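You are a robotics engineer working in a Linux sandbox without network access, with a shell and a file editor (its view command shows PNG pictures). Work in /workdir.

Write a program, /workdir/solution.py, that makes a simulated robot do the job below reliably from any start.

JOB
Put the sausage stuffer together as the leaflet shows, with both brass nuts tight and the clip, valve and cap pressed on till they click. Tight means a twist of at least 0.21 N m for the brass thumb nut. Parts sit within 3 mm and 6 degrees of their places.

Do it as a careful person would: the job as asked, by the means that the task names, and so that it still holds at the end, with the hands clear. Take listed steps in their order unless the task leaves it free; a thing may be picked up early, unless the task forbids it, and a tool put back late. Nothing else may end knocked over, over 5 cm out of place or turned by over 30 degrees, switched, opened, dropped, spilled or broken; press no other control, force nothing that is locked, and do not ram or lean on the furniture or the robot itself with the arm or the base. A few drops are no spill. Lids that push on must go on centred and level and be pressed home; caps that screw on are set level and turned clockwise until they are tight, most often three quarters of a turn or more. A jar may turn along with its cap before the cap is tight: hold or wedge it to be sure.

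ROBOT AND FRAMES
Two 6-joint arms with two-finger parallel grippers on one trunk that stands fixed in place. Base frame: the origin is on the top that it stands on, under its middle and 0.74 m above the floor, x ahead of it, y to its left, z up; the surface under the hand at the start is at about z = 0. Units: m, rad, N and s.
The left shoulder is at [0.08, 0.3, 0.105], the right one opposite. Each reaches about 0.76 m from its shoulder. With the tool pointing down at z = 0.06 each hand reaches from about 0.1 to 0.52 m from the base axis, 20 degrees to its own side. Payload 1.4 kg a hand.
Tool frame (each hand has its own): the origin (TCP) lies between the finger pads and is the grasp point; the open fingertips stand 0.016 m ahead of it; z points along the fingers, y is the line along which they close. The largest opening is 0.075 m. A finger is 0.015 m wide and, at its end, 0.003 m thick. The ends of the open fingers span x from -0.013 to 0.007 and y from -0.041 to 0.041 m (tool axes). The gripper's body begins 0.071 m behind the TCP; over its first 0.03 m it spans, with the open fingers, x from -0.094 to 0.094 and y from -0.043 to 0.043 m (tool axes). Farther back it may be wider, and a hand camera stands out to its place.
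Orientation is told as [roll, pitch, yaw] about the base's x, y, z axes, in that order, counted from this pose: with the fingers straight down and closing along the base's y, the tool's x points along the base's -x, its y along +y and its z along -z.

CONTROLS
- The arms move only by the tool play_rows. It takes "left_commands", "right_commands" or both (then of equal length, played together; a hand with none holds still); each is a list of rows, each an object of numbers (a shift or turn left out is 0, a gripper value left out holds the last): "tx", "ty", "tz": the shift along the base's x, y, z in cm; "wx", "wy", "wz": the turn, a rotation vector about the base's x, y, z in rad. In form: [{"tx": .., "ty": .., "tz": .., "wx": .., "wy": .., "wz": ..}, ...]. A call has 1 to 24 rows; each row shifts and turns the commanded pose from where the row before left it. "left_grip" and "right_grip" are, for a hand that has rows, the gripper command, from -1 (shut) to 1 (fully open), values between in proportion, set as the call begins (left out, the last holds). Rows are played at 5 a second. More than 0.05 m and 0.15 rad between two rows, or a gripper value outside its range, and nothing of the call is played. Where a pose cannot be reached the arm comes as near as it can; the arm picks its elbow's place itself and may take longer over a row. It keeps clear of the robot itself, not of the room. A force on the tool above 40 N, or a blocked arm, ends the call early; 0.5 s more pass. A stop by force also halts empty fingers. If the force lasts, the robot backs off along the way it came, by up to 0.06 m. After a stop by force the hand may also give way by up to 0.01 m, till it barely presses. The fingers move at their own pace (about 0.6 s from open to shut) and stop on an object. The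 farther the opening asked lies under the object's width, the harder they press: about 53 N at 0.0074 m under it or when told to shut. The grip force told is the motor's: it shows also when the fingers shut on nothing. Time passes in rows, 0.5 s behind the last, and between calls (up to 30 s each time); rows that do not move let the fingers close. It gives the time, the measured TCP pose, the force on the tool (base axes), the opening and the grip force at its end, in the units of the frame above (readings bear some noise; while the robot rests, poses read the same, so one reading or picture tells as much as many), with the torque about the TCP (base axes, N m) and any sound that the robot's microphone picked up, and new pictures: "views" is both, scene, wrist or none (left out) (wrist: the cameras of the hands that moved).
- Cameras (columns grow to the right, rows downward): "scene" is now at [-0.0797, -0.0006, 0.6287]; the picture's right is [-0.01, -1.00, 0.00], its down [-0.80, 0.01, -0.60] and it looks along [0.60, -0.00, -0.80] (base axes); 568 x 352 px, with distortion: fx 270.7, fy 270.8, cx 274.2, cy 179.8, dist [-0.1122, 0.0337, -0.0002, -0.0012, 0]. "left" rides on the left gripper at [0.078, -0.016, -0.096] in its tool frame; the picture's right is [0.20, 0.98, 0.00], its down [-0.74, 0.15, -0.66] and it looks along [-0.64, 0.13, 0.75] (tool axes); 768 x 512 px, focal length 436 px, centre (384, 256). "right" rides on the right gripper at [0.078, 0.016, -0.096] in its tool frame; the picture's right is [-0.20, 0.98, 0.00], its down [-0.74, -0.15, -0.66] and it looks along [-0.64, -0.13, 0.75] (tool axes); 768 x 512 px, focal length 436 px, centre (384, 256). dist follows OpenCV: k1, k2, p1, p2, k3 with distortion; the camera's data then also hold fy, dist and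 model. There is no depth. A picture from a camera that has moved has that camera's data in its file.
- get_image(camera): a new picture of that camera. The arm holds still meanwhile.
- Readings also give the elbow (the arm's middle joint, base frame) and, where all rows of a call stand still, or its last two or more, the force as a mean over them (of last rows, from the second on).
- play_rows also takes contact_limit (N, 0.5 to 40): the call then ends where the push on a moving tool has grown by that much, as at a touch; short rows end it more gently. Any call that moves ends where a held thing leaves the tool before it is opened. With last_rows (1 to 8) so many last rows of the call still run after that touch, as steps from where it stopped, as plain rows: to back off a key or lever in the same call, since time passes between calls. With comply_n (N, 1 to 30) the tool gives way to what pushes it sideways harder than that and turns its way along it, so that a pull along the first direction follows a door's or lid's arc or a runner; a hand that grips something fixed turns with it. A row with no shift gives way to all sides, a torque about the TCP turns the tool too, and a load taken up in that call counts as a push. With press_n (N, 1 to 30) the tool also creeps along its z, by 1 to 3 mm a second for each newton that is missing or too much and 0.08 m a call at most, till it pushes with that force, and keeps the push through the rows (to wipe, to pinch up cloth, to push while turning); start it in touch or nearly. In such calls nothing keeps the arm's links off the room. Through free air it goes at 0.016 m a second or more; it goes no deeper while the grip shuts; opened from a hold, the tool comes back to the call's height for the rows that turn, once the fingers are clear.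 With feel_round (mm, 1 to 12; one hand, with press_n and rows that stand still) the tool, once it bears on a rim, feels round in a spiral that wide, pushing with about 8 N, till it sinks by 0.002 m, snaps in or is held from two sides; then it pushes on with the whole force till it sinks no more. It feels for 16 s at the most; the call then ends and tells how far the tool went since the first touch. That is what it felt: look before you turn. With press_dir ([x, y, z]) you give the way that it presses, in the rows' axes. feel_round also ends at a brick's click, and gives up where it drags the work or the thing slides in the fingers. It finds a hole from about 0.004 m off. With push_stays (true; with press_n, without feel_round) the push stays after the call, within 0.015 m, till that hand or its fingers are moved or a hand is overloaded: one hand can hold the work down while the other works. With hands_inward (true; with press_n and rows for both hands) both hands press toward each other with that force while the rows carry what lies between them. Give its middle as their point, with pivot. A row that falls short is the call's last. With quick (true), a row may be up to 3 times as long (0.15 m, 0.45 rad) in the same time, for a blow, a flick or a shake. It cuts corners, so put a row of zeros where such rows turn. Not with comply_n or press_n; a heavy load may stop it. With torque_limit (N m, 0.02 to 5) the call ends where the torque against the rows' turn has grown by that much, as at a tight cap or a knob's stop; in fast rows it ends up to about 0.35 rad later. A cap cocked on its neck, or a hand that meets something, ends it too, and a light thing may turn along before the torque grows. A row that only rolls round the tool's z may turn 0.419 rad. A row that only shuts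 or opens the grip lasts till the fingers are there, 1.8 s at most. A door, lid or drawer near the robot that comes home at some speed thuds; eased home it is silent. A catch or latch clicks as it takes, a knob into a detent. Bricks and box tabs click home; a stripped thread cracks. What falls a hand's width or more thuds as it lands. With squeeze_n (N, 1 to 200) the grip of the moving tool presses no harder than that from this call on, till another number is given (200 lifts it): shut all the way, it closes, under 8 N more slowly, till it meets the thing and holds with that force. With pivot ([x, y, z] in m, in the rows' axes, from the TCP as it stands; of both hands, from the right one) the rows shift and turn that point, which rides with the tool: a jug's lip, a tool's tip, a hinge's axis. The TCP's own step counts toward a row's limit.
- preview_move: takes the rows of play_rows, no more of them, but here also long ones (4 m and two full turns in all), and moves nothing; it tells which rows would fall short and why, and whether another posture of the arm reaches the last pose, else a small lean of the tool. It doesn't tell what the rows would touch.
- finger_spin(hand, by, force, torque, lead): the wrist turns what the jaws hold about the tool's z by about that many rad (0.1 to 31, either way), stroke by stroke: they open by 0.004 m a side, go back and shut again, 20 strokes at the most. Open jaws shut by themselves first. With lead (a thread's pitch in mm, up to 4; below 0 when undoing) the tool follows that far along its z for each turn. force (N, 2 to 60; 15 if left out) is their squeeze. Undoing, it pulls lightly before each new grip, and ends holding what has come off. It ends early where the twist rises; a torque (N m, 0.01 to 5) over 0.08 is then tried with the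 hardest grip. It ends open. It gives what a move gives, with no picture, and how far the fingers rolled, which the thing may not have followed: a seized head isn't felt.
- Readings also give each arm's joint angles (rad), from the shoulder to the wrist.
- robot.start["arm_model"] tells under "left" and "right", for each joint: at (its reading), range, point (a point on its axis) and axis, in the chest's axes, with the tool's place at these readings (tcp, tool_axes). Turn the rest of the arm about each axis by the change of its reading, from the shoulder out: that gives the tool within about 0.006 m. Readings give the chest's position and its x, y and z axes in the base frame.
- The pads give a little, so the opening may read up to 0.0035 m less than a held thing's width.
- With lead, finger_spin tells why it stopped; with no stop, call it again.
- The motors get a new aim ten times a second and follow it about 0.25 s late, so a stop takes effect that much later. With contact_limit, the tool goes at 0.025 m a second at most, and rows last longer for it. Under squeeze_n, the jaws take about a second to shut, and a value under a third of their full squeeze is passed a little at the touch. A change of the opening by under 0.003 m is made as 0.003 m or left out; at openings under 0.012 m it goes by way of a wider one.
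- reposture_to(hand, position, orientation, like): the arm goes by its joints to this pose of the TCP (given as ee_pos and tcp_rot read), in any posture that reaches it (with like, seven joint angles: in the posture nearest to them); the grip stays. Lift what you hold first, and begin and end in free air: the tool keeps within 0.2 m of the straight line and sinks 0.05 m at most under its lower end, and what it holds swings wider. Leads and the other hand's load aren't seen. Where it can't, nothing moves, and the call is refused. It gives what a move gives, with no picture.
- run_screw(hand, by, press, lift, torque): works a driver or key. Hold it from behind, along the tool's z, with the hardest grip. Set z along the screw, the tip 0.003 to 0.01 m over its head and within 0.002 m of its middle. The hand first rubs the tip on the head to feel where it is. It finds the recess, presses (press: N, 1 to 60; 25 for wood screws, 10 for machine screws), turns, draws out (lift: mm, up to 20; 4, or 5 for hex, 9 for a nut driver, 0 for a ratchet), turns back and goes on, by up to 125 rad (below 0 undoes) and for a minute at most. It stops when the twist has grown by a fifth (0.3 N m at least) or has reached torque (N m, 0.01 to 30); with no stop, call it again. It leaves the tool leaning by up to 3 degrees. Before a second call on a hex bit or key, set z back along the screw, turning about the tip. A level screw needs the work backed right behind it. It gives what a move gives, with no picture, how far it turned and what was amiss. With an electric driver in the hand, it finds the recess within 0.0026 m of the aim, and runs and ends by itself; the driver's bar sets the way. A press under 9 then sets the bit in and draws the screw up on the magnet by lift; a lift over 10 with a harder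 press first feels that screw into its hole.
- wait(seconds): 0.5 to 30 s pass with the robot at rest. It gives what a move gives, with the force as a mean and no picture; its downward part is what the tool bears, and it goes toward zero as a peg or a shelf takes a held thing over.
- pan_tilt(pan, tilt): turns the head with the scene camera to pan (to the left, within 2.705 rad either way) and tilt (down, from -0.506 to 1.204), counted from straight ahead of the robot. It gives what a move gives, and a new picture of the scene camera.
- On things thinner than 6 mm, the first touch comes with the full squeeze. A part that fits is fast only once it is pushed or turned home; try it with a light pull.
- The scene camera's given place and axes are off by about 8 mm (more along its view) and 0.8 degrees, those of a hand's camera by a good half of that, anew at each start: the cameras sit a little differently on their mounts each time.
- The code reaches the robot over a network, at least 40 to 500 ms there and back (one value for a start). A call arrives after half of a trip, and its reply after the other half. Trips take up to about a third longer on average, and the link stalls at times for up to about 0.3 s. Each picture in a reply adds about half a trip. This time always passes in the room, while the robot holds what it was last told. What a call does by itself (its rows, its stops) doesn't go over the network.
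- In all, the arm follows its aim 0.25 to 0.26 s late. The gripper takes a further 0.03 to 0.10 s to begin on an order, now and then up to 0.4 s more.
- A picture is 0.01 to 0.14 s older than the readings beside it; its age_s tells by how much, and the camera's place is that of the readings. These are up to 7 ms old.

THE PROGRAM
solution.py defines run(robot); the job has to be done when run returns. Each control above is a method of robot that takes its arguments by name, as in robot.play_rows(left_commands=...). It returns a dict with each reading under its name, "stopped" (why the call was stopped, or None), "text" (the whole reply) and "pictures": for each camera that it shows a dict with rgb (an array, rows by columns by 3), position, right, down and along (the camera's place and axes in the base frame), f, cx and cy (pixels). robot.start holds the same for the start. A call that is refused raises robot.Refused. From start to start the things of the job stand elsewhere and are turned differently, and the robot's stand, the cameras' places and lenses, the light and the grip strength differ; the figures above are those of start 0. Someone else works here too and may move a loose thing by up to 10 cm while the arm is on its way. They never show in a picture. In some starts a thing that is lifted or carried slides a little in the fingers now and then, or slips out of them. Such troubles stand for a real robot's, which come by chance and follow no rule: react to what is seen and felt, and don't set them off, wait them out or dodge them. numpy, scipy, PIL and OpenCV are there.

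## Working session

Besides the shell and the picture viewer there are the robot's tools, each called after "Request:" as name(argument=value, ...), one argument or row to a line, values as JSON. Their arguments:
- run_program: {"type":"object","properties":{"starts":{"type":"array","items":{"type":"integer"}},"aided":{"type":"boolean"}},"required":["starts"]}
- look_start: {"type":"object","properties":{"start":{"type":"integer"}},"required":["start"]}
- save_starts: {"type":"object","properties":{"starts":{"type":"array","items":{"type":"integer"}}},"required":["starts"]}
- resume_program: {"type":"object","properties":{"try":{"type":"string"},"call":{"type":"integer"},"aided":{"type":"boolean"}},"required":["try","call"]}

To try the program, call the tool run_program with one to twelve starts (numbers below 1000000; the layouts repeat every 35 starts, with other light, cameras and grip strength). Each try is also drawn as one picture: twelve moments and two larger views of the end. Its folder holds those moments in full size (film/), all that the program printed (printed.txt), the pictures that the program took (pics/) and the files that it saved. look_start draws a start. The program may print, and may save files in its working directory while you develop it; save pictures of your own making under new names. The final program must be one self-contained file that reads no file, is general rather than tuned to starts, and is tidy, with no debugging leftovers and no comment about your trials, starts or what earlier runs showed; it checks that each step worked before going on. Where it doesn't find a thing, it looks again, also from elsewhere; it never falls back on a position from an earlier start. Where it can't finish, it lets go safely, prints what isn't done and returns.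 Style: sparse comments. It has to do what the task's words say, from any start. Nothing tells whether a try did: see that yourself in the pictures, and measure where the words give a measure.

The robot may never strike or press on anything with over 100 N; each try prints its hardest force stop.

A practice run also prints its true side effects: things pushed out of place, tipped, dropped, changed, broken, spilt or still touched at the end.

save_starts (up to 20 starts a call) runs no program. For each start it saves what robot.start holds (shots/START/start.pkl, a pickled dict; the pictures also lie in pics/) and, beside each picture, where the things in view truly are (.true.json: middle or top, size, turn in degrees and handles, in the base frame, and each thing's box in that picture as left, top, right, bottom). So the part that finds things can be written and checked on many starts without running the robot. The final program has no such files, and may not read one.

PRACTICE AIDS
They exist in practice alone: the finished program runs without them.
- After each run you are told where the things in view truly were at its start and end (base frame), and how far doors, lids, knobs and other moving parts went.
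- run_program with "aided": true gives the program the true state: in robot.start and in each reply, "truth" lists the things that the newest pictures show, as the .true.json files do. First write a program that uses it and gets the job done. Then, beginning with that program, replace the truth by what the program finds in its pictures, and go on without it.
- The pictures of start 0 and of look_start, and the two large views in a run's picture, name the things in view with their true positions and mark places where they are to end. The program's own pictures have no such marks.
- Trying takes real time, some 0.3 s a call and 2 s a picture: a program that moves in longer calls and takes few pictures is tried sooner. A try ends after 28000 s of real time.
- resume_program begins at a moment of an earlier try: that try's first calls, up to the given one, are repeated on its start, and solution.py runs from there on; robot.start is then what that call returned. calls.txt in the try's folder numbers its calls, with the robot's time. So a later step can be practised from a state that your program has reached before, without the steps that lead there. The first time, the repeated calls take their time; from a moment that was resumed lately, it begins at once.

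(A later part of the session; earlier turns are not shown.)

```bash
cd /workdir; cat src/m_handle.py
```

```text
# ---------------------------------------------------------------- handling parts

GENTLY = dict(contact_limit=12)


def travel(world, arm, goal, then=(), **options):
    """Takes a hand to a pose, provided that the robot will let it go on from there as planned."""
    for _ in range(4):
        path = plan_path(world, arm, goal)
        if arm.allowed(path) and (not len(then) or arm.allowed(path[::-1][::len(path) // 16 + 1][::-1] + list(then))):
            stopped = arm.cruise(path, **options)
            world.other(arm).crowded.clear()
            if stopped:
                raise Trouble(f'the {arm.name} arm was stopped on its way: {stopped}')
            return
        if world.clearance(arm, np.array([goal, *then]), arm.width, ignore=world.bodies).min() < -5 * MM:
            break
    world.mishaps.append(then[0] if len(then) else goal)
    raise Trouble(f'the {arm.name} arm would meet the robot')


def park(world, arm):
    if norm(arm.angles - PARKED) > 0.2:
        travel(world, arm, forward(arm.side, PARKED))


def marks_of(body):
    points = body.shape.cloud
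    return apply(body.T, points[np.linspace(0, len(points) - 1, 16).astype(int)])


def go_and_see(world, arm, marks, distance, **wishes):
    """Brings an arm's camera to where it shows the marks; False if there is no such place."""
    for _ in range(3):
        view = plan_view(world, arm, marks, distance, **wishes)
        if view is None:
            break
        try:
            travel(world, arm, view)
            return True
        except Trouble as trouble:
            note('no view', trouble)
            arm.crowded.append(inverse(arm.side, view))
    return False


def take_hold(world, body, hold):
    """Makes a part ride with the hand that has closed on it, lined up between the pads."""
    arm, site = hold.arm, hold.site
    body.origin, body.rivals = body.T if body.parent is None else body.origin, []
    body.put(body.guess(), 0, arm.calibration)
    centre = apply(hold.turn, np.multiply(site.centre, MM))
    lever = adjoint(pose(centre, inv(body.local)[:3, :3]))
    body.loosen(lever @ spread((0.5, 2, 0.5), (3, 1.5, 3)) @ lever.T)
    across = body.local[1, :3]
    rows, misses, widths = [np.r_[across, np.cross(centre, across)]], [-apply(body.local, centre)[1]], [0.3 * MM]
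    for direction, half in ((np.cross(site.axis, EZ), site.half_length), (EZ, site.half_height)):
        if half > 2 and body.kind != 'horn':
            direction = hold.turn[:3, :3] @ direction
            rows.append(np.r_[0, 0, 0, np.cross(direction, across)])
            misses.append(-direction @ across)
            widths.append(1.2 * DEG)
    rows = np.array(rows) / np.array(widths)[:, None]
    world.belief.absorb(arm.calibration.guess().inverse() @ body.guess(), rows.T @ rows,
                        rows.T @ np.divide(misses, widths))
    arm.held, arm.grasped, arm.held_width = body, centre, arm.width
    arm.changed_load()


def check_held(world, arm, shift=1.0, turn=2.5):
    """Looks at the part in a hand, allowing for it having slid between the pads."""
    if arm.empty:
        raise Trouble(f'the {arm.held.kind} has slipped out')
    arm.held.loosen(arm.sliding(shift, turn))
    world.look(arm, arm.held)


def approach_gap(world, arm, tool, opening):
    return world.clearance(arm, np.array([backed(tool, d) for d in (0, 0.006, 0.012, 0.02, 0.035)]), opening).min()


def best_opening(world, arm, tool, width):
    """The opening that leaves most room on both sides of the fingers."""
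    openings = np.minimum(width + np.array([NARROW, 0.01, 0.014, 0.02, 0.028]), FULL_OPENING)
    return max(openings, key=lambda jaws: min(approach_gap(world, arm, tool, jaws), 7 * MM) - 0.02 * jaws)


def reach_round(world, body, hold, onward):
    """Puts the open fingers round a part, correcting the aim from ever closer looks."""
    arm, planned = hold.arm, body.T @ hold.tool
    park(world, world.other(arm))
    opening = best_opening(world, arm, planned, hold.site.width * MM)
    travel(world, arm, backed(planned, APPROACH), [planned, shifted(planned, onward)], **arm.jaws(opening))
    for distance in (NEAR, 0.012):
        body.loosen(body.upright_spread((0.7, 0.7, 0.1), (0.1, 0.1, 1)))
        if body not in world.look(arm, body):
            raise Missing(body)
        if distance == NEAR and body.parent is None:
            Finder(world, world.latest, arm.camera).review(body)
        goal = body.T @ hold.tool
        note('pick', body.kind, twist_between(planned, goal), 'opening', opening / MM)
        if (norm(goal[:3, 3] - planned[:3, 3]) > 10 * MM or norm(twist_between(planned, goal)[3:]) > 15 * DEG
                or approach_gap(world, arm, goal, opening) < 0.3 * MM or reach_cost(arm, goal[None], 1) == np.inf):
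            raise Trouble(f'the {body.kind} lies otherwise than planned for')
        arm.settle(backed(goal, distance), within=distance / 8, tries=2, **({} if distance == NEAR else GENTLY))
    arm.glide(goal, 0.004, **GENTLY)
    arm.settle(goal, within=1.3 * MM, tries=2, **GENTLY)
    note('at grasp', arm.miss(goal, np.zeros(3)) @ goal[:3, :3] / MM)
    if norm(arm.miss(goal, np.zeros(3))) > 3 * MM:
        world.mishaps.append(goal)
        raise Trouble(f'the fingers did not get round the {body.kind}')
    return opening


def grasp(world, body, hold, onward):
    arm, opening = hold.arm, reach_round(world, body, hold, onward)
    arm.grip(0)
    note('width', arm.width / MM, hold.site.width)
    if not -4.5 < arm.width / MM - hold.site.width < 2.5 or arm.width < 1 * MM:
        arm.grip(opening)
        raise Trouble(f'the fingers did not close on the {body.kind}')
    take_hold(world, body, hold)


def pick(world, body, hold):
    arm, lift = hold.arm, lift_for(world, body)
    grasp(world, body, hold, lift)
    stopped = arm.glide(shifted(arm.T, lift), 0.006)
    if stopped:
        raise Trouble(f'the {body.kind} did not come up: {stopped}')
    check_held(world, arm, 0.5, 2)


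def best_place(world, arm, places, rise):
    """Of some poses for a held part, the index of the one that it is best put at."""
    ends = Holds(world, arm, arm.held, places, rise, False, inv(arm.held.local)[None], np.array([arm.width]))
    rows = cheapest(0, ends)[2]
    if rows is None:
        raise Trouble(f'the {arm.held.kind} cannot be put there as it is held')
    return rows[0]


def let_go(world, arm, parent=None):
    """Opens a hand as far as there is room and draws it back."""
    body = arm.held
    body.put(body.guess(), body.upright_spread(0.6, 1.2), parent)
    arm.held = None
    way = np.array([backed(arm.T, d) for d in (0, 0.012, 0.04)])
    openings = np.minimum(arm.width + np.array([0.016, 0.011, 0.007, 0.0045]), FULL_OPENING)
    roomy = [jaws for jaws in openings if world.clearance(arm, way, jaws, ignore=(body,)).min() > 1.5 * MM]
    arm.grip(roomy[0] if roomy else openings[-1])
    arm.changed_load()
    arm.retreat(way[2], 0.004)


def put_down(world, arm, places):
    """Stands the held part on the best of some free places."""
    body, places = arm.held, all_alike(arm.held, places)
    T = places[best_place(world, arm, places, 0.03 * EZ)]
    world.mishaps.append(T @ inv(body.local))
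    travel(world, arm, shifted(T, 0.03 * EZ) @ inv(body.local))
    check_held(world, arm)
    arm.settle(shifted(T, 0.008 * EZ) @ inv(body.local), within=2 * MM, tries=2, **GENTLY)
    for _ in range(3):
        arm.glide(shifted(T, -0.001 * EZ) @ inv(body.local), 0.003, contact_limit=8)
        note('put down', (body.T - T)[:3, 3] / MM)
        if (abs(body.middle - apply(T, body.shape.mesh.centre)) < (0.01, 0.01, 0.003)).all():
            break
        check_held(world, arm, 2, 4)
    else:
        if body.middle[2] - apply(T, body.shape.mesh.centre)[2] > 0.008:
            raise Trouble(f'something is in the way of the {body.kind}')
    world.mishaps.pop()
    let_go(world, arm)
    rest_on_table(world, body)
    if body not in world.look(arm, body):
        raise Missing(body)


def rest_on_table(world, body):
    """Takes in that a part has settled on the table in the nearest of its resting poses."""
    up = body.T[2, :3]
    ways = [rest @ turn for rest in body.shape.rests for turn in body.shape.alike]
    rest = max(ways, key=lambda T: T[2, :3] @ up)
    if body.shape.round and abs(rest[2, 2]) < 0.9:
        rest = rest @ pose(R=rz(swing(up * (1, 1, 0), rest[2, :3])[2]))
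    fall = swing(body.T[:3, :3] @ rest[2, :3], EZ)
    level = turned(body.T, fall, body.middle)
    level[2, 3] = rest[2, 3] + 0.01 * (level[2, 3] - rest[2, 3] > 0.006)
    body.loosen(body.upright_spread((1.5, 1.5, 1), 3) * (1 + norm(fall) / (12 * DEG)) ** 2)
    world.belief.tie(body.guess(), level, body.upright_spread((300, 300, 0.3), (0.4, 0.4, 300)))


def watch(world, arm, step, way):
    """Brings the other hand's camera to where it shows a seat from the side, clear of a hand's way."""
    observer, mouth = world.other(arm), apply(step.seat, step.nose) + step.entry * step.out
    marks = np.r_[marks_of(step.body)[::2], mouth + 0.012 * ALL_ROUND[::3, 0]]
    for berth in (0.045, 0.08):
        if not go_and_see(world, observer, marks, 0.22, unlike=[mouth - arm.camera.T[:3, 3]], subject=step.body,
                          others=[arm.T, *way], berth=berth):
            break
        if arm.allowed(way):
            return True
        arm.crowded.clear()
    park(world, observer)
    return False


class Insertion:
    """Guides a held part onto its seat, watched by both hands' cameras."""

    def __init__(self, world, arm, step):
        self.world, self.arm, self.step, self.body = world, arm, step, step.body
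        self.watched, self.clicks_before, alike = False, world.clicks, step.body.shape.alike
        self.turn = step.turn if step.engaged else alike[best_place(world, arm, step.seat @ alike, step.rise)]

    def goal(self, height, aside=0):
        return shifted(self.step.seat @ self.turn, height * self.step.out + aside) @ inv(self.body.local)

    @property
    def nose(self):
        return apply(self.body.local @ inv(self.turn), self.step.nose)

    @property
    def clicked(self):
        return self.step.clicks and self.world.clicks > self.clicks_before

    @property
    def home(self):
        return self.clicked if self.step.clicks else self.step.height < (12 if self.body.kind == 'nut' else 5) * MM

    def look(self):
        if self.arm.held and self.arm.empty:
            raise Trouble(f'the {self.body.kind} has slipped out')
        cameras = (self.arm, self.world.other(self.arm))[:1 + self.watched]
        seen = [self.body in self.world.look(arm, self.body, self.step.parent) for arm in cameras]
        note('look', self.step.name, self.step.error())
        return any(seen)

    def unsettle(self):
        for base in self.world.known:
            if self.step.parent.rides_on(base):
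                base.loosen(base.upright_spread((0.2, 0.2, 0.03), (0.05, 0.05, 3 if base.kind == 'piston' else 0.3)))

    def touched(self):
        """Looks again, allowing for the arm, the part and the work having given way."""
        self.arm.calibration.bend()
        self.body.loosen(self.arm.sliding(0.3, 1))
        self.unsettle()
        self.look()

    def check_hold(self):
        best_place(self.world, self.arm, (self.step.seat @ self.turn)[None], self.step.out * self.step.height)

    def hover(self):
        way = [self.goal(0), backed(self.goal(0), 0.04)]
        if not self.step.engaged:
            travel(self.world, self.arm, self.goal(self.step.entry + 0.012), way)
        check_held(self.world, self.arm)
        self.watched = watch(self.world, self.arm, self.step, way)

    def coax(self, strokes, centre=0):
        """Rubs the nose in a widening spiral over what it has met, till it sinks."""
        arm, step, effort = self.arm, self.step, 3
        sunk = min(step.height, step.entry) - 0.6 * step.dip - 1.5 * MM
        for k in range(strokes):
            goal = self.goal(step.height, centre + 0.17 * MM * k * rot(0.8 * k * step.out) @ step.seat[:3, 0])
            miss = arm.miss(goal, self.nose)
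            pull = effort * miss / max(norm(miss), 1 * MM)
            stopped = arm.lean(arm.calibration.reading_for(goal) + arm.bias, pull - step.bearing * step.out, self.nose)
            note('   rub', k, miss @ step.seat[:3, :3] / MM, effort, step.error(), arm.force @ step.seat[:3, :3])
            if stopped or self.clicked or step.height < sunk:
                break
            effort = np.clip(effort + np.clip(1.5 * arm.miss(goal, self.nose) @ unit(miss) / MM - 0.5, -2, 1.5), 0, 9)
        arm.relax()
        self.touched()
        note('coaxed', k, step.error())

    def enter(self):
        """Lines the part up and lowers it a little way in, feeling for the opening if it misses."""
        arm, step = self.arm, self.step
        for attempt in range(5):
            arm.settle(self.goal(step.entry + 0.007, step.aside), self.nose, 2 * MM, 2, **GENTLY)
            if not self.look():
                self.body.loosen(arm.sliding(4, 8))
                if not self.look():
                    raise Trouble(f'the {self.body.kind} does not show in the hand')
            self.check_hold()
            arm.glide(self.goal(step.entry + 0.003, step.aside), 0.002, **GENTLY)
            self.look()
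            stopped = arm.glide(self.goal(step.entry - step.dip - 2 * MM, step.aside / 3), 0.0015, contact_limit=7)
            self.touched()
            note('probe', bool(stopped), 'in by', (step.entry - step.height) / MM)
            if not (step.engaged or self.clicked):
                self.coax(22 if attempt else 12)
            if step.engaged or self.clicked:
                return
        raise Trouble(f'the {self.body.kind} does not go in')

    def slide(self):
        """Pushes the part lightly toward its seat, coaxing it past what stops it on the way."""
        arm, step, stalls = self.arm, self.step, 0
        while not self.clicked:
            before = step.height
            stopped = arm.glide(self.goal(-1.5 * MM), 0.003, contact_limit=10)
            self.touched()
            note('slid', bool(stopped))
            if self.body.kind == 'nut' or (step.height < 6 * MM if step.push else step.seated()):
                break
            if step.height > before - 2 * MM:
                stalls += 1
                if stalls > (3 if step.height > 8 * MM else 1):
                    break
                self.check_hold()
                self.coax(20, -arm.miss(self.goal(step.height), self.nose) * (stalls == 2))

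    def press(self):
        """Pushes harder and harder, up to the step's force or a click."""
        arm, step, base = self.arm, self.step, self.arm.aim
        if self.clicked or not step.push:
            return
        for force in np.arange(6, 1.4 * step.push, 5):
            stopped = arm.lean(base, -force * step.out, self.nose)
            note('pressed', force, arm.force, step.error())
            if stopped or self.clicked or arm.force @ step.out > step.push:
                break
        arm.relax()
        self.touched()

    def withdraw(self):
        self.arm.retreat(shifted(self.arm.T, (self.step.entry + 0.01 - self.step.height) * self.step.out), 0.003,
                         contact_limit=15)

    def run(self):
        """Gives whether the part is seen, or was heard, to be on its seat once the hand has let go."""
        world, step = self.world, self.step
        self.hover()
        step.tried = True
        for again in (True, False):
            if not step.engaged:
                try:
                    self.enter()
                except Trouble:
                    world.mishaps.append(self.goal(0))
                    self.withdraw()
                    raise
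            self.slide()
            self.press()
            if self.home or not again:
                break
            self.withdraw()
        let_go(world, self.arm, step.parent)
        self.body.loosen(self.body.upright_spread((0.5, 0.5, 2), 1))
        if self.clicked:
            self.body.put(step.parent.guess() @ (step.local @ self.turn), spread(0.4, 1), step.parent)
        self.unsettle()
        if not self.look() and not self.clicked:
            raise Missing(self.body)
        return self.clicked if step.clicks else step.seated()


class Screwing:
    """Turns a nut down its post in strokes about the upright, with the hand leaning as it has to."""

    TURNS = rz(-np.arange(48) * 7.5 * DEG)
    OPENING, SQUEEZE, DRAG, TIGHT = 0.038, 18, 0.17, 0.33

    def __init__(self, world, step):
        self.world, self.step, self.nut = world, step, step.body
        self.arm, self.tools = self.longest_stroke()

    def on_axis(self, height):
        return shifted(self.step.seat, height * self.step.out)

    def longest_stroke(self):
        """The arm and the tool poses, in the seat's frame, of the best clockwise stroke."""
        world, grasps, options = self.world, grasps_of(self.nut.shape), []
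        leans = np.round(np.arctan2(grasps.poses[:, 1, 2], -grasps.poses[:, 2, 2]) / DEG)
        lowest = placed_balls(grasps.poses, hand_balls(30))[..., 2].min(1)
        for arm, lean in itertools.product(world.arms, np.unique(leans[abs(leans) < 75])):
            usable = np.flatnonzero((leans == lean) & (lowest > 3 * MM))
            if not len(usable):
                continue
            k = usable[grasps.costs[usable].argmin()]
            tools = pose(R=self.TURNS) @ grasps.poses[k]
            placed, parked = self.on_axis(0) @ tools, [forward(-arm.side, PARKED)]
            good = arm.calibration.room(inverse(arm.side, np.stack([placed, shifted(placed, 0.012 * EZ)]))).min(0) > 0.1
            good &= mishap_cost(world, placed) < 1.5
            if good.any():
                good[good] = world.clearance(arm, placed[good], self.OPENING, ignore=[self.nut], others=parked,
                                             taper=30) > 2 * MM
            runs = ndimage.label(np.tile(good, 2))[0]
            if runs.any():
                run = np.flatnonzero(runs == np.bincount(runs)[1:].argmax() + 1)[:24] % len(tools)
                options.append((len(run) - 0.7 * grasps.costs[k], arm, tools[run]))
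                note('stroke option', arm.name, lean, len(run), grasps.costs[k])
        if not options or max(len(option[2]) for option in options) < 5:
            raise Trouble('there is no room to turn the nut')
        return max(options, key=lambda option: option[0])[1:]

    def progress(self, tools):
        return np.argmin([norm(twist_between(self.arm.T, T)[3:]) for T in tools])

    def swing_to(self, index):
        """Takes the open fingers round the nut to a pose of the stroke."""
        arm, tools = self.arm, self.on_axis(max(self.step.height, 0)) @ self.tools
        way = np.linspace(self.progress(tools), index, abs(self.progress(tools) - index) + 1).astype(int)
        if arm.follow(shifted(tools[way], 1 * MM * EZ), wait=2, rest=1, **arm.jaws(self.OPENING)):
            raise Trouble('the hand was stopped on its way round the nut')
        if norm(arm.miss(tools[index], np.zeros(3))) > 2.5 * MM:
            arm.settle(tools[index], within=2 * MM, tries=2)

    def take(self, squeeze):
        """Grips the nut at the start of a stroke and gives the stroke's poses."""
        self.swing_to(0)
        self.arm.grip(0, squeeze)
        if abs(self.arm.width - 0.0275) > 3 * MM:
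            raise Trouble('the fingers did not close on the nut')
        return self.on_axis(max(self.step.height, 0) - 0.5 * MM) @ self.tools

    def twist(self, tools):
        """Turns through some poses and gives the twist that is left standing; None if the turn was cut short."""
        stopped = self.arm.follow(tools, free=False, rest=3)
        note('turned', self.progress(self.on_axis(0) @ self.tools), 'torque', self.arm.torque, 'force', self.arm.force, 'width', self.arm.width / MM)
        return None if stopped else self.arm.torque @ self.step.out

    def measure(self):
        self.nut.loosen(spread((0.1, 0.1, 1), 0.1))
        self.arm.calibration.bend()
        self.world.look(self.arm, self.nut, self.step.parent)
        note('look', self.step.error(), [t['centre'] + [t['yaw']] for t in DEV['reply'].get('truth', []) if 'nut' in t['name']])

    def run_down(self):
        """Turns with a light grip, which slips when the nut has landed."""
        for count in range(int(12 * len(self.TURNS) / len(self.tools))):
            twist = self.twist(self.take(self.SQUEEZE))
            dragging = twist is None or twist > self.DRAG
            if dragging or count % 2:
                self.measure()
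            if self.step.height < (3 if dragging else 1) * MM:
                return
        raise Trouble('the nut does not run down its thread')

    def tighten(self):
        """Turns with the full grip, bit by bit, and lets go while the twist stands."""
        for _ in range(int(3 * len(self.TURNS) / len(self.tools))):
            tools, firm = self.take(200), 0
            for k in range(1, len(tools), 3):
                twist = self.twist(tools[k:k + 3])
                if twist is None:
                    break
                firm = firm + 1 if twist > self.TIGHT else 0
                if firm == 2:
                    self.arm.grip(self.OPENING)
                    return
        raise Trouble('the nut does not get tight')

    def run(self):
        world, arm, step = self.world, self.arm, self.step
        door = arm.calibration.room(inverse(arm.side, backed(step.seat @ self.tools, APPROACH))).argmax()
        self.nut.put(step.parent.guess() @ (inv(step.parent.T) @ self.on_axis(step.height)), spread(0.5, 0.5), step.parent)
        reach_round(world, self.nut, Hold(arm, self.tools[door], self.nut.shape.sites[0], np.eye(4)), 0 * EZ)
        try:
            self.run_down()
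            self.tighten()
        finally:
            self.swing_to(door)
            arm.glide(backed(arm.T, 0.04), 0.006)
        self.measure()
        return step.seated()
```

```bash
cd /workdir; cat src/n_job.py; cat dev/hooks.py
```

```text
# ---------------------------------------------------------------- the job

def overlook(world, data=None, leniency=0):
    """Checks with the head's camera what has been moved, and looks for the big things."""
    picture = Picture(data or world.call('get_image', camera='scene')['pictures']['scene'])
    for body in world.known:
        if world.vacated(picture, world.head, body):
            world.lose(body)
    scan(world, picture, world.head, leniency)


def look_about(world, arm, *focus, leniency=0):
    found = world.look(arm, *focus)
    for body in set(focus) - found:
        world.lose(body)
    scan(world, world.latest, arm.camera, leniency, found)


def visit(world, marks, distance, **wishes):
    """Shows some marks to the camera of the nearer arm, or else of the other one; gives that arm."""
    def effort(arm):
        return norm(marks.mean(0) - shoulder(arm.side)) + 0.1 * (norm(arm.angles - PARKED) < 0.2)

    for arm in sorted(world.arms, key=effort):
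        park(world, world.other(arm))
        if go_and_see(world, arm, marks, distance, **wishes):
            return arm
    return None


def likeliest_spot(world):
    """Where on the table, of all that has not been seen well, a missing part most likely lies."""
    frame, leaflet = world['frame'], world['leaflet']
    x, y = GROUND[..., 0], GROUND[..., 1] - frame.known * frame.middle[1]
    likely = np.exp(-((x - 0.37) / 0.3) ** 4 - (y / 0.45) ** 4) * (x > 0.07) * (world.relief < TALL_HEIGHT)
    for side in (1, -1):
        likely[norm((GROUND - shoulder(side))[..., :2]) < 0.07] = 0
    for body, middle, size in ((frame, (0, -0.045), (0.09, 0.105)), (leaflet, (0, 0.15), (0.18, 0.15))):
        if body.known:
            likely[(abs(apply(inv(body.T), GROUND)[..., :2] - middle) < size).all(-1)] *= 0.03
    interest = ndimage.gaussian_filter(world.unseen * likely, 5) * (likely > 0.04)
    for body in world.bodies:
        bumps = [weight * np.exp(-(norm(GROUND - spot) / 0.06) ** 2) for spot, weight in body.glimpses
                 if not body.known and not any(other.covers(spot) for other in world.known)]
        interest += np.max([0 * likely, *bumps], 0) * np.sqrt(likely)
    for spot, _ in world.searched:
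        interest *= 1 - 0.7 * np.exp(-(norm(GROUND - spot) / 0.09) ** 2)
    return GROUND.reshape(-1, 3)[interest.argmax()]


def search(world, leniency):
    spot = likeliest_spot(world)
    before = [sight for place, sight in world.searched if norm(place - spot) < 0.1]
    arm = visit(world, spot + 0.06 * ALL_ROUND[::3, 0], 0.3, unlike=before[-2:])
    note('search', spot, arm and arm.name)
    if arm:
        look_about(world, arm, leniency=leniency)
    world.searched.append((spot, spot - arm.camera.T[:3, 3] if arm else -EZ))


def inspect(world, body, leniency=0):
    """Looks at a body from another side, to make plain where and how it lies."""
    body.inspections += 1
    arm = visit(world, marks_of(body), max(0.16 + body.shape.mesh.radius, world.floor + 0.1),
                unlike=body.sights[-4:], subject=body)
    note('inspect', body.kind, arm and arm.name)
    if arm:
        look_about(world, arm, body, leniency=leniency)


def explore(world, wanted, views):
    """Looks about until the wanted bodies have been found and all finds have been confirmed."""
    for count in range(views):
        doubtful = [body for body in world.known if body.doubtful and body.inspections < 3]
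        missing, leniency = not all(body.known for body in wanted), np.clip(count / 10 - 1.5, 0, 1)
        if missing and (not doubtful or count < 8 or count % 3 == 0):
            search(world, leniency)
        elif doubtful:
            inspect(world, min(doubtful, key=lambda body: min(norm(body.middle - a.T[:3, 3]) for a in world.arms)),
                    leniency)
        else:
            break


def anchor(world, arm):
    """Shows the frame to an arm's camera, which tells how far the arm is from its readings."""
    frame, tried = world['frame'], []
    park(world, world.other(arm))
    while frame.known and len(tried) < 4 and go_and_see(world, arm, marks_of(frame), 0.33, unlike=tried, subject=frame):
        tried.append(frame.middle - arm.camera.T[:3, 3])
        if world.measure(world.picture(arm), arm.camera, frame, False):
            look_about(world, arm)
            return


def survey(world):
    for arm in world.arms:
        world.find_mount(arm, world.robot.start['pictures'][arm.name])
    overlook(world, world.robot.start['pictures']['scene'])
    for arm in world.arms:
        park(world, arm)
    overlook(world)
    explore(world, [world['frame']], 0 if world['frame'].known else 12)
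    for arm in world.arms:
        anchor(world, arm)
    explore(world, world.parts, 45)


def clear_hands(world):
    """Leaves both hands empty and off the work, whatever went wrong."""
    for arm in world.arms:
        body = arm.held
        if body and arm.empty:
            world.lose(body)
            arm.held = None
        elif body and body.step.engaged and body.step.height < max(body.step.entry - 0.01, 3 * MM):
            let_go(world, arm, body.step.parent)
        elif body:
            arm.retreat(shifted(arm.T, lift_for(world, body)), 0.005, **GENTLY)
            spots = resting_poses(body.shape, free_spots(world, body), body.shape.rests)
            put_down(world, arm, spots if body.kind in HOLDERS else np.r_[spots, [body.origin]])
        if world.clearance(arm, arm.T[None], arm.width)[0] < 0.01 or world.altitude(arm.T[None], arm.width)[0] < 0.02:
            arm.retreat(backed(arm.T, 0.03), **GENTLY)


def carry_out(world, step, move, nudge):
    arm = move.hold.arm
    if nudge:
        grasp(world, move.body, move.hold, 0 * EZ)
    else:
        pick(world, move.body, move.hold)
    if move.stopover is None:
        return Insertion(world, arm, step).run() and step.body.kind != 'nut'
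    put_down(world, arm, move.stopover)
    return False


def advance(world, step):
    """Makes one move toward a step; gives whether the step is done."""
    clear_hands(world)
    overlook(world)
    explore(world, world.parts, 6)
    explore(world, (step.parent, step.body), 30)
    for body in (step.parent, step.body):
        if not body.known:
            raise Trouble(f'the {body.kind} is nowhere to be seen')
    if step.body.kind == 'nut' and step.engaged:
        return Screwing(world, step).run()
    if step.tried and step.seated() and not step.clicks:
        step.body.put(step.body.guess(), 0, step.parent)
        return True
    nudge = plan_nudge(world, step.body, step.seat) if step.engaged else None
    move = nudge or plan_move(world, step.body, step.seat, step.rise)
    if move is None:
        raise Trouble(f'there is no way to take the {step.name}')
    note('move', move.body.kind, move.hold.arm.name, move.stopover is not None)
    tool = move.body.T @ move.hold.tool
    try:
        return carry_out(world, step, move, nudge)
    except Trouble:
        world.mishaps.append(tool)
        raise


def do_step(world, step):
    setbacks = 0
    for _ in range(30):
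        try:
            if advance(world, step):
                step.body.fitted = True
                return
        except Trouble as trouble:
            note('TROUBLE', trouble)
            setbacks += 1
            if setbacks == int(CONFIG.get('setbacks', 14)):
                raise
            if isinstance(trouble, Missing):
                world.lose(trouble.body)
            step.body.sights, step.body.inspections = step.body.sights[-1:], 0
    raise Trouble(f'the {step.name} would not stay on its seat')


def run(robot):
    world = World(robot)
    survey(world)
    piston = world['piston']
    for step in leaflet_steps(world):
        do_step(world, step)
        if step.parent is piston and not piston.step.seated():
            piston.fitted = False
            do_step(world, piston.step)


# ================================================================ dev hooks
import pickle, resource, time, traceback, base64, zlib, io
np.set_printoptions(linewidth=220, suppress=True, precision=2)
DEV = dict(calls=0, log=[], looks=[], out=None, time=0, world=None)


def note(*items):
    if DEV.get('held') is not None:
        return DEV['held'].append(items)
    text = []
    if items[0] == 'rivals' and not items[2]:
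        return
    if items[0] == 'candidate':
        items = ('      cand', items[1].kind, items[2], 'shown', items[3], 'apart', items[4], apply(items[5].camera.T @ items[2].T, items[1].shape.mesh.centre) / MM)
    for x in items:
        if isinstance(x, np.ndarray) and x.shape == (6,):
            x = '[%.1f %.1f %.1f | %.1f %.1f %.1f]' % (*x[:3] / MM, *x[3:] / DEG)
        elif isinstance(x, (float, np.floating)):
            x = '%.2f' % x
        text.append(str(x))
    if DEV['out']:
        DEV['out'].write('#%d %.0fs %s\n' % (DEV['calls'], DEV['time'], ' '.join(text)))
        DEV['out'].flush()


class Recorder:
    def __init__(self, robot):
        self.robot, self.start, self.Refused = robot, robot.start, robot.Refused
        if CONFIG.get('state'):
            left, right = robot.get_image(camera='left'), robot.get_image(camera='right')
            self.start = dict(robot.start, pictures={**left['pictures'], **right['pictures']})
        self.keep('start', {}, self.start)

    def keep(self, name, kw, reply):
        slim = dict(reply)
        slim['pictures'] = {k: {a: b for a, b in v.items() if a != 'rgb'} for k, v in reply.get('pictures', {}).items()}
        DEV['log'].append((DEV['calls'], name, kw, slim))
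        things = reply.get('truth') or []
        for t in things['things'] if isinstance(things, dict) else things:
            DEV.setdefault('truth', {})[t['name'], t['centre'][0] > 0 and 'nut' in t['name'] and tuple(np.round(t['centre'], 2))] = t
        DEV['time'], DEV['reply'] = reply.get('time_s', DEV['time']), reply

    def __getattr__(self, name):
        def call(**kw):
            reply = getattr(self.robot, name)(**kw)
            DEV['calls'] += 1
            self.keep(name, kw, reply)
            odd = [t for t in reply["text"].splitlines() if not t.startswith(("stops so far", 'left_', 'right_', 'left joi', 'right joi', 'time_s', 'chest', 'head', 'every row', 'stops so far'))]
            if odd and name != 'get_image':
                note('   reply:', re.sub('; the commanded pose now[^/]*', '', ' / '.join(odd))[:300])
            return reply
        return call


def snapshot(world):
    state = dict(P=world.belief.P, calls=DEV['calls'], relief=world.relief, head=world.head.local, arms=[], bodies=[],
                 grids=(world.unseen.astype(np.float16), world.clutter.astype(np.float16), world.paper), more=[(b.rivals, b.sights[:1] + b.sights[1:][-30:], b.ghosts, b.origin) for b in world.bodies])
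    owners = [a.calibration for a in world.arms] + world.bodies
    for a in world.arms:
        state['arms'].append((a.calibration.values, a.calibration.q, a.calibration.slack, a.camera.local, a.aim, a.bias,
                              a.table_tone, a.doubt, world.bodies.index(a.held) if a.held else None,
                              getattr(a, 'grasped', None)))
    for b in world.bodies:
        state['bodies'].append((b.local, owners.index(b.parent) if b.parent else None, b.known, b.fitted))
    return pickle.loads(pickle.dumps(state))


def checkpoint(world, name):
    pickle.dump(snapshot(world), open('state_%04d_%s.pkl' % (DEV['calls'], name.replace(' ', '_')), 'wb'))


_look = World.look
world_relief = lambda w: w.relief


def _logged_look(self, arm, *focus):
    before = snapshot(self)
    found = _look(self, arm, *focus)
    before['P'], before['relief'], before['grids'] = before['P'].astype(np.float32), world_relief(self), None
    DEV['looks'].append((DEV['calls'], arm.name, [self.bodies.index(b) for b in focus], before,
                         dict(snapshot(self), P=None, grids=None, relief=before['relief']), [a.width for a in self.arms]))
    return found


World.look = _logged_look


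def restore(world, state):
    owners = [a.calibration for a in world.arms] + world.bodies
    world.belief.P, world.relief, world.head.local, DEV['calls'] = state['P'], state.get('relief', world.relief), state['head'], state['calls']
    for a, s in zip(world.arms, state['arms']):
        (a.calibration.values, a.calibration.q, a.calibration.slack, a.camera.local, a.aim, a.bias, a.table_tone,
         a.doubt, held, a.grasped) = s
        a.calibration.cached = None
        a.held = None if held is None else world.bodies[held]
    for b, (b.local, parent, b.known, b.fitted) in zip(world.bodies, state['bodies']):
        b.parent = None if parent is None else owners[parent]
    if state.get('grids'):
        world.unseen, world.clutter, world.paper = state['grids'][0].astype(float), state['grids'][1].astype(float), state['grids'][2]
    for b, more in zip(world.bodies, state.get('more', [([], [EX, EY], [], None)] * 20)):
        b.rivals, b.sights, b.ghosts, b.origin = [list(m) for m in more[:3]] + [more[3]]


_measure = World.measure
Sighting.__str__ = lambda s: 'sup %.2f col %.2f len %d sur %.1f' % (s.support, s.colour, s.length, s.surprise)


def _logged_measure(self, picture, camera, body, in_focus):
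    before, DEV['held'] = body.T, []
    try:
        there = _measure(self, picture, camera, body, in_focus)
    finally:
        held, DEV['held'] = DEV['held'], None
    for items in held:
        if items[-1] or not there:
            note(*items[:3], 'LOOSE' if items[3] else '', twist_between(before, body.T) if there else '')
    return there


World.measure = _logged_measure


_do_step, _run, _survey = do_step, run, survey


def do_step(world, step):
    if step.body.fitted:
        return
    checkpoint(world, step.name)
    if step.name == CONFIG.get('stop'):
        raise KeyboardInterrupt
    note('=====', step.name)
    _do_step(world, step)


def survey(world):
    DEV['world'] = world
    if CONFIG.get('state'):
        restore(world, pickle.loads(zlib.decompress(base64.b64decode(CONFIG['state']))))
        DEV['calls'] += 2
    else:
        _survey(world)
        DEV['survey'] = 'survey %.0fs %d views' % (DEV['time'], len(DEV['looks']))
        report = []
        for b in world.bodies:
            ts = [t for t in DEV.get('truth', {}).values() if TN.get(t['name']) == b.kind]
            if not b.known:
                report.append(b.kind + ':NONE')
            elif ts:
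                t = min(ts, key=lambda t: norm(b.middle - t['centre']))
                Ts = truth_poses(t)[1]
                d, a = norm(b.middle - apply(Ts[0], b.shape.mesh.centre)) / MM, min(b.shape.angle_between(b.T, T) for T in Ts) / DEG
                note('found', b.kind, b.middle / MM, d, a, len(b.rivals), not b.doubtful)
                if d > (14 if b.kind != 'leaflet' else 40) or a > (6 if len(Ts) == 1 else 20) or b.doubtful:
                    report.append('%s:%.0fmm/%.0fdeg/r%d' % (b.kind, d, a, len(b.rivals)))
        print(DEV['survey'], *report)
    for step in leaflet_steps(world):
        if step.name in CONFIG.get('skip', ()):
            step.body.fitted = True


def run(robot):
    DEV['out'] = open('log.txt', 'w')
    t0 = time.time()
    try:
        _run(Recorder(robot))
    except KeyboardInterrupt:
        pass
    except Exception:
        note(traceback.format_exc())
        print(traceback.format_exc().splitlines()[-1])
    print('calls', DEV['calls'], 'robot %.0fs real %.0fs cpu %.0fs' % (DEV['time'], time.time() - t0, time.process_time()),
          'MB', resource.getrusage(0).ru_maxrss >> 10)
    checkpoint(DEV['world'], 'end')
    pickle.dump(DEV['log'], open('log.pkl', 'wb'))
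    pickle.dump(DEV['looks'], open('looks.pkl', 'wb'))
```

```bash
cd /workdir; cat src/f_vision.py
```

```text
# ---------------------------------------------------------------- pictures

# Each material's mean and deviation in (red - green, green - blue, brightness), as logarithms relative to the table
PALETTE = {RED: ((0.7, -0.11, -0.15), (0.12, 0.05, 0.3)), STEEL: ((-0.14, -0.14, 0.2), (0.05, 0.05, 0.4)),
           MEAT: ((0.24, -0.12, 0), (0.11, 0.04, 0.33)), WHITE: ((-0.18, -0.165, 0.58), (0.035, 0.04, 0.3)),
           BLUE: ((-0.42, -0.55, -0.12), (0.18, 0.15, 0.3)), BRASS: ((0.11, 0.75, -0.3), (0.09, 0.22, 0.42)),
           BLACK: ((-0.11, -0.13, -0.75), (0.07, 0.08, 0.28)), WOOD: ((0.02, 0.13, 0.38), (0.04, 0.06, 0.22)),
           PAPER: ((-0.17, -0.15, 0.4), (0.04, 0.045, 0.3)), TABLE: ((0.01, 0.01, -0.1), (0.04, 0.045, 0.27))}
TABLE_TONE = np.log([113, 87, 64])
BINS, PAD = 8, 70


def tint(tones):
    red, green, blue = np.moveaxis(tones, -1, 0)
    return np.stack([red - green, green - blue, (red + green + blue) / 3], -1)


class Picture:
    def __init__(self, data, table_tone=None):
        self.rgb = np.ascontiguousarray(data['rgb'], np.uint8)
        u, _, vt = np.linalg.svd(np.array([data['right'], data['down'], data['along']]).T)
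        self.told = pose(data['position'], u @ vt)
        self.size = np.array(self.rgb.shape[1::-1])
        self.f, self.c = data['f'], np.array([data['cx'], data['cy']]) - 0.5
        self.valid, self.coarseness = np.ones(self.rgb.shape[:2], np.uint8), 1
        if data.get('dist') is not None:
            K = np.array([[self.f, 0, self.c[0]], [0, data.get('fy', self.f), self.c[1]], [0, 0, 1]])
            self.f, self.size, self.coarseness = self.f * 2, np.array([1300, 800]), 2
            self.c = (self.size - 1) / 2
            ideal = np.array([[self.f, 0, self.c[0]], [0, self.f, self.c[1]], [0, 0, 1]])
            maps = cv2.initUndistortRectifyMap(K, np.asarray(data['dist'], float), None, ideal,
                                               tuple(self.size), cv2.CV_32FC1)
            self.rgb = cv2.remap(self.rgb, *maps, cv2.INTER_CUBIC, borderMode=cv2.BORDER_REPLICATE)
            self.valid = cv2.remap(self.valid, *maps, cv2.INTER_NEAREST)
        self.valid[:4] = self.valid[-4:] = self.valid[:, :4] = self.valid[:, -4:] = 0
        self.smooth = cv2.GaussianBlur(self.rgb.astype(np.float32), (0, 0), 0.7)
        self.tones = np.log(self.smooth + 10)
        self.table_tone = self.find_table_tone() if table_tone is None else table_tone

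    def find_table_tone(self):
        ground = np.stack(np.meshgrid(np.linspace(0.05, 0.58, 120), np.linspace(-0.45, 0.45, 200), 0), -1)
        pixels = self.project(apply(inv(self.told), ground.reshape(-1, 3)))
        tones, tone = self.at(self.tones, pixels[self.contains(pixels)]), TABLE_TONE
        for width in (0.15, 0.1, 0.07, 0.05, 0.05, 0.05):
            weight = np.exp(-((tint(tones - tone) / (width, width, 6 * width)) ** 2).sum(1) / 2) + 1e-9
            tone = weight @ tones / weight.sum() if len(tones) else tone
        return tone

    def project(self, points):
        return points[..., :2] / np.maximum(points[..., 2:], 1e-3) * self.f + self.c

    def rays(self, pixels):
        pixels = np.asarray(pixels, float)
        return np.concatenate([(pixels - self.c) / self.f, np.ones_like(pixels[..., :1])], -1)

    def at(self, image, pixels):
        index = np.clip(np.round(pixels), 0, self.size - 1).astype(int)
        return image[index[..., 1], index[..., 0]]

    def contains(self, pixels):
        return self.at(self.valid, pixels) > 0

    def pixel_motion(self, T, points):
        """Pixels that points of a body move by, for each component of the body's twist."""
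        p = apply(T, points)
        z = np.maximum(p[:, 2], 0.02)[:, None, None]
        g = self.f / z * (T[:2, :3] - p[:, :2, None] / z * T[2, :3])
        return np.concatenate([g, np.cross(points[:, None], g)], -1)

    def discs(self, centres, radii):
        mask, ahead = np.zeros(self.size[::-1] // 2, np.uint8), centres[:, 2] > radii
        for centre, radius in zip(centres[ahead], radii[ahead]):
            size = self.f * radius * norm(centre) / centre[2] ** 2
            cv2.circle(mask, np.round(self.project(centre) / 2).astype(int).tolist(), int(size / 2) + 1, 1, -1)
        return mask > 0

    def silhouette(self, mesh, T, colours=None):
        mask = np.zeros(self.size[::-1] // 2, np.uint8)
        corners = apply(T, mesh.quads if colours is None else mesh.quads[np.isin(mesh.colours, colours)])
        corners = corners[(corners[..., 2] > 0.01).all(1)]
        for quad in np.round(self.project(corners) / 2 - 0.25).astype(np.int32):
            cv2.fillConvexPoly(mask, quad, 1)
        return cv2.dilate(mask, np.ones((3, 3))) > 0

    def half_size_index(self, points):
        x, y = np.moveaxis(np.clip(self.project(points) // 2, 0, self.size // 2 - 1).astype(int), -1, 0)
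        return y, x

    def material_at(self, material, points):
        return self.materials[(material, *self.half_size_index(points))]

    def blank(self, mask):
        """Stops the colours under a half-size mask from speaking for anything."""
        self.cues[BINS:, PAD:-PAD, PAD:-PAD][:, mask] = 0.1

    def materials(self):
        """For each material, how well each pixel's colour speaks for it; at half size."""
        colour = tint(cv2.resize(self.tones, tuple(self.size // 2), interpolation=cv2.INTER_AREA) - self.table_tone)
        odds = np.array([(1 + (((colour - mean) / width) ** 2).sum(-1) / 6) ** -4.5 / np.prod(width)
                         for mean, width in (PALETTE[k] for k in range(HOLE))], np.float32)
        odds[TABLE] *= 4
        pale = odds[[STEEL, WHITE, PAPER]].max(0)
        rivals = odds.sum(0) - odds[[STEEL, WHITE, PAPER]].sum(0) + pale + 1
        odds[STEEL] = pale
        odds[[WHITE, PAPER]] *= 2
        return np.minimum(odds / rivals, 1)

    def cues(self):
        """Half-size, padded maps of steps in tone by their direction, then those of the materials."""
        gx, gy = (cv2.Sobel(self.tones, -1, *order) / 8 for order in ((1, 0), (0, 1)))
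        xx, xy, yy = ((a * b).sum(2) for a, b in ((gx, gx), (gx, gy), (gy, gy)))
        maps = []
        for angle in np.arange(BINS) * 2 * np.pi / BINS:
            g = np.maximum(1.5 * ((xx - yy) * np.float32(np.cos(angle)) + 2 * xy * np.float32(np.sin(angle)))
                           - 0.5 * (xx + yy), 0)
            g = cv2.dilate(g / (g + 0.002), np.ones((3, 3)))
            maps.append(cv2.GaussianBlur(cv2.resize(g, tuple(self.size // 2), interpolation=cv2.INTER_AREA), (0, 0), 0.8))
        return np.pad(np.r_[maps, self.materials], ((0, 0), (PAD, PAD), (PAD, PAD)), constant_values=0.3)


def hidden(points, blockers, slack=1.5 * MM):
    """Which points in a camera's frame lie behind one of the (mesh, pose) blockers."""
    behind = np.zeros(len(points), bool)
    for mesh, T in blockers:
        behind |= mesh.first_hit(T, points / points[:, 2:]) < points[:, 2] - slack
    return behind


class Edges:
    """Sample points on the lines that one body shows in a picture."""

    def __init__(self, picture, mesh, T, blockers, anywhere=False):
        spacing = np.clip(picture.f * mesh.radius / max(norm(apply(T, mesh.centre)), 0.05) / 20, 2, 7)
        index = mesh.outline(inv(T)[:3, 3])
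        ends = apply(T, mesh.ends[index])
        length = np.minimum(norm(np.diff(picture.project(ends), axis=1)[:, 0]), 1200)
        count = np.where((ends[..., 2] > 0.02).all(1), np.maximum(np.round(length / spacing), 1), 0).astype(int)
        k = np.repeat(np.arange(len(index)), count)
        t = (np.arange(len(k)) - np.repeat(np.cumsum(count) - count, count) + 0.5) / count[k]
        p = ends[k, 0] + (ends[k, 1] - ends[k, 0]) * t[:, None]
        keep = picture.contains(picture.project(p)) | anywhere
        k, p = k[keep], p[keep]
        normal = unit(np.cross(ends[k, 0], ends[k, 1])[:, :2])
        aside = np.c_[normal, np.zeros(len(p))] * p[:, 2:] / picture.f
        behind_itself = hidden(np.r_[p + 0.4 * aside, p - 0.4 * aside], [(mesh, T)]).reshape(2, -1).all(0)
        keep = ~behind_itself & ~hidden(np.r_[p + 2.5 * aside, p - 2.5 * aside], blockers).reshape(2, -1).any(0)
        self.points, self.normal, self.pixels = apply(inv(T), p[keep]), normal[keep], picture.project(p[keep])
        self.length = (length[k] / count[k])[keep]
        self.length /= self.crowding(spacing)

    def crowding(self, spacing):
        """How many lines run through each sample, so that coinciding ones count once."""
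        i, j = cKDTree(self.pixels).query_pairs(2.5 * spacing, output_type='ndarray').T
        i, j = np.r_[i, j], np.r_[j, i]
        d = self.pixels[i] - self.pixels[j]
        nearness = np.exp(-((d / spacing) ** 2).sum(1) / 2 - ((d * self.normal[i]).sum(1) / 1.2) ** 2 / 2)
        total = self.length + np.bincount(i, nearness * self.length[j], len(self.length))
        return np.maximum(total / (2.5 * spacing), 1)

    def search(self, picture, reach):
        """Finds the strongest steps in tone along each sample's normal."""
        along = self.normal[:, ::-1] * [1, -1]
        s = np.arange(-reach - 1.5, reach + 1.6, 0.5)
        across = self.pixels[:, None] + s[:, None] * self.normal[:, None]
        tones = sum(cv2.remap(picture.smooth, (across + o * along[:, None]).astype(np.float32), None, cv2.INTER_LINEAR,
                              borderMode=cv2.BORDER_REPLICATE) for o in (-1.5, 0, 1.5)) / 3
        slope = tones[:, 2:] - tones[:, :-2]
        grey = slope.mean(2, keepdims=True)
        g = np.sqrt(grey[..., 0] ** 2 + 2.0 * ((slope - grey) ** 2).sum(2))
        left, mid, right = g[:, :-2], g[:, 1:-1], g[:, 2:]
        peak = np.where((mid > left) & (mid >= right), mid, 0) / (tones[:, 2:-2].mean(2) + 25)
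        best = np.argsort(-peak, 1)[:, :4]
        left, mid, right, self.strength = (np.take_along_axis(v, best, 1) for v in (left, mid, right, peak))
        offset = s[2:-2][best] + 0.25 * (left - right) / np.minimum(left - 2 * mid + right, -1e-9) * (self.strength > 0)
        self.found = offset + (self.pixels * self.normal).sum(1)[:, None]

    def residuals(self, picture, T, scale):
        """Distance of each sample to its likeliest step, and how far to trust it."""
        r = self.found - (picture.project(apply(T, self.points)) * self.normal).sum(1)[:, None]
        trust = self.strength ** 2 / (self.strength ** 2 + 0.03 ** 2) / (1 + (r / scale) ** 2) ** 2
        best = np.argmax(trust * np.sqrt(self.strength), 1)[:, None]
        return np.take_along_axis(r, best, 1)[:, 0], np.take_along_axis(trust, best, 1)[:, 0]


def showing_patches(picture, shape, T, blockers):
    """Surface points in view, with their material and the pixels that each covers."""
    points, normals, colours = shape.patches
    p = apply(T, points)
    facing = -(normals @ T[:3, :3].T * unit(p)).sum(1)
    k = np.flatnonzero((facing > 0.15) & (colours != HOLE) & (p[:, 2] > 0.02) & picture.contains(picture.project(p)))
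    k = k[~hidden(p[k], [(shape.mesh, T), *blockers])]
    return points[k], colours[k], facing[k] * (picture.f * shape.mesh.radius / 12 / p[k, 2]) ** 2


def even_draw(weights, count):
    return np.searchsorted(np.cumsum(weights), (np.arange(count) + 0.5) / count * weights.sum())


class Template:
    """A body's edges and colours as a list of lookups in a picture's cue maps."""

    def __init__(self, picture, shape, T, blockers, count=120):
        edges = Edges(picture, shape.mesh, T, blockers)
        patches, colours, areas = showing_patches(picture, shape, T, blockers)
        self.usable = edges.length.sum() > 25 and len(patches) > 3
        if self.usable:
            e, c = even_draw(edges.length, count), even_draw(areas * np.where(colours == STEEL, 0.3, 1), count // 2)
            bins = np.round(np.arctan2(edges.normal[e, 1], edges.normal[e, 0]) / np.pi * BINS).astype(int) % BINS
            self.points, self.maps = np.r_[edges.points[e], patches[c]], np.r_[bins, BINS + colours[c]]

    def scores(self, picture, T, reach):
        """The match at each shift by two pixels, up to reach such steps either way."""
        spots = np.round(picture.project(apply(T, self.points)) / 2 - 0.25).astype(int) + PAD - reach
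        spots = np.clip(spots, 0, picture.size // 2 + 2 * PAD - 2 * reach - 1)
        return sum(picture.cues[m, y:y + 2 * reach + 1, x:x + 2 * reach + 1]
                   for m, (x, y) in zip(self.maps, spots)) / len(spots)


class Sighting:
    """A body's pose in a camera's frame, fitted to its edges from a first guess and under a prior."""

    def __init__(self, picture, shape, prior, covariance, blockers, start, reach):
        self.T, self.merit = start, -1.0
        self.support = self.colour = self.length = self.surprise = self.latitude = 0.0
        firmness = inv(covariance + spread(0.02, 0.02))
        for reach in [r for r in (10, 6) if r <= reach] + [3.5, 2.5]:
            edges = Edges(picture, shape.mesh, self.T, blockers)
            if edges.length.sum() < 25:
                return
            edges.search(picture, reach)
            for _ in range(4):
                r, trust = edges.residuals(picture, self.T, 0.4 * reach)
                J = np.einsum('ni,nij->nj', edges.normal, picture.pixel_motion(self.T, edges.points))
                J[:, 5] *= not shape.round
                weighted = J.T * trust * edges.length / 4
                information, pull = weighted @ J, weighted @ r
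                error = twist_between(prior, self.T)
                self.T = self.T @ nudge(np.linalg.solve(information + firmness, pull - firmness @ error))
        self.edges, self.length = edges, edges.length.sum()
        self.support = trust @ edges.length / self.length
        self.surprise = error @ firmness @ error
        damping = inv(np.eye(6) + information @ self.model_error(picture, shape, edges))
        self.information, self.pull = damping @ information, damping @ (pull + information @ error)
        patches, colours, areas = showing_patches(picture, shape, self.T, blockers)
        if len(patches):
            areas = areas * np.where(colours == STEEL, 0.3, 1)
            self.colour = picture.material_at(colours, apply(self.T, patches)) @ areas / areas.sum()
        self.merit = self.support + 0.3 * self.colour - 0.004 * self.surprise

    @property
    def evidence(self):
        return self.length * (self.support + 0.2 * self.colour - 0.3) - 0.5 * self.surprise

    def model_error(self, picture, shape, edges):
        """What no number of edge samples averages out; blur mostly falsifies the distance."""
        middle = edges.points.mean(0)
        sight = middle - inv(self.T)[:3, 3]
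        pixel, size = norm(sight) / picture.f, max(norm(edges.points - middle).mean(), 3 * MM)
        bias = shape.glare + 0.2 * pixel
        error = np.diag(np.r_[[0.4 * shape.glare + 0.2 * pixel] * 3, [bias / size] * 3] ** 2)
        error[:3, :3] += np.outer(sight, sight) * (bias / size) ** 2
        lever = adjoint(pose(middle))
        return lever @ error @ lever.T


def sight(picture, shape, prior, covariance, blockers):
    """Searches a picture for a body within the uncertainty of its pose; None if it is out of view."""
    template = Template(picture, shape, prior, blockers)
    if not template.usable:
        return None
    motion = picture.pixel_motion(prior, template.points)
    if shape.round:
        motion[..., 5] = 0

    def blur(C):
        return np.sqrt(np.einsum('nij,jk,nik->n', motion, C, motion).mean())

    starts, width = [prior], blur(covariance)
    if width > 2.5:
        shift = motion.mean(0)
        shift_covariance = shift @ covariance @ shift.T + np.eye(2)
        gain = covariance @ shift.T @ inv(shift_covariance)
        rest = covariance - gain @ shift @ covariance
        reach = int(min(1.7 * np.sqrt(np.linalg.eigvalsh(shift_covariance)[1]) + 2, PAD - 5))
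        shifts = 2.0 * np.stack(np.meshgrid(*[np.arange(-reach, reach + 1)] * 2), -1)
        penalty = 0.004 * np.einsum('yxi,ij,yxj->yx', shifts, inv(shift_covariance), shifts)
        rng, found, seeds, scale = np.random.default_rng(0), [], np.zeros((1, 6)), 1
        while not found or scale * blur(rest) > 1.5:
            draws = rng.multivariate_normal(np.zeros(6), rest, int(min(2 * blur(rest) ** 2 + 1, 80)), 'ignore')
            draws[0] = 0
            for draw in scale * draws + np.resize(seeds, draws.shape):
                draw[5] *= not shape.round
                scores = template.scores(picture, prior @ nudge(draw), reach) - penalty
                found.append((scores.max(), draw, gain @ shifts.reshape(-1, 2)[scores.argmax()]))
            found.sort(key=lambda item: -item[0])
            seeds, scale = np.array([draw for _, draw, _ in found[:5]]), scale / 2
        starts = [prior @ nudge(draw + twist) for _, draw, twist in found[:3]]
    reach = 10 if width > 12 else 6 if width > 1.2 else 0
    best = max((Sighting(picture, shape, prior, covariance, blockers, start, reach) for start in starts),
               key=lambda seen: seen.merit)
    best.latitude = np.clip((width - 4) / 10, 0, 1)
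    return best
```

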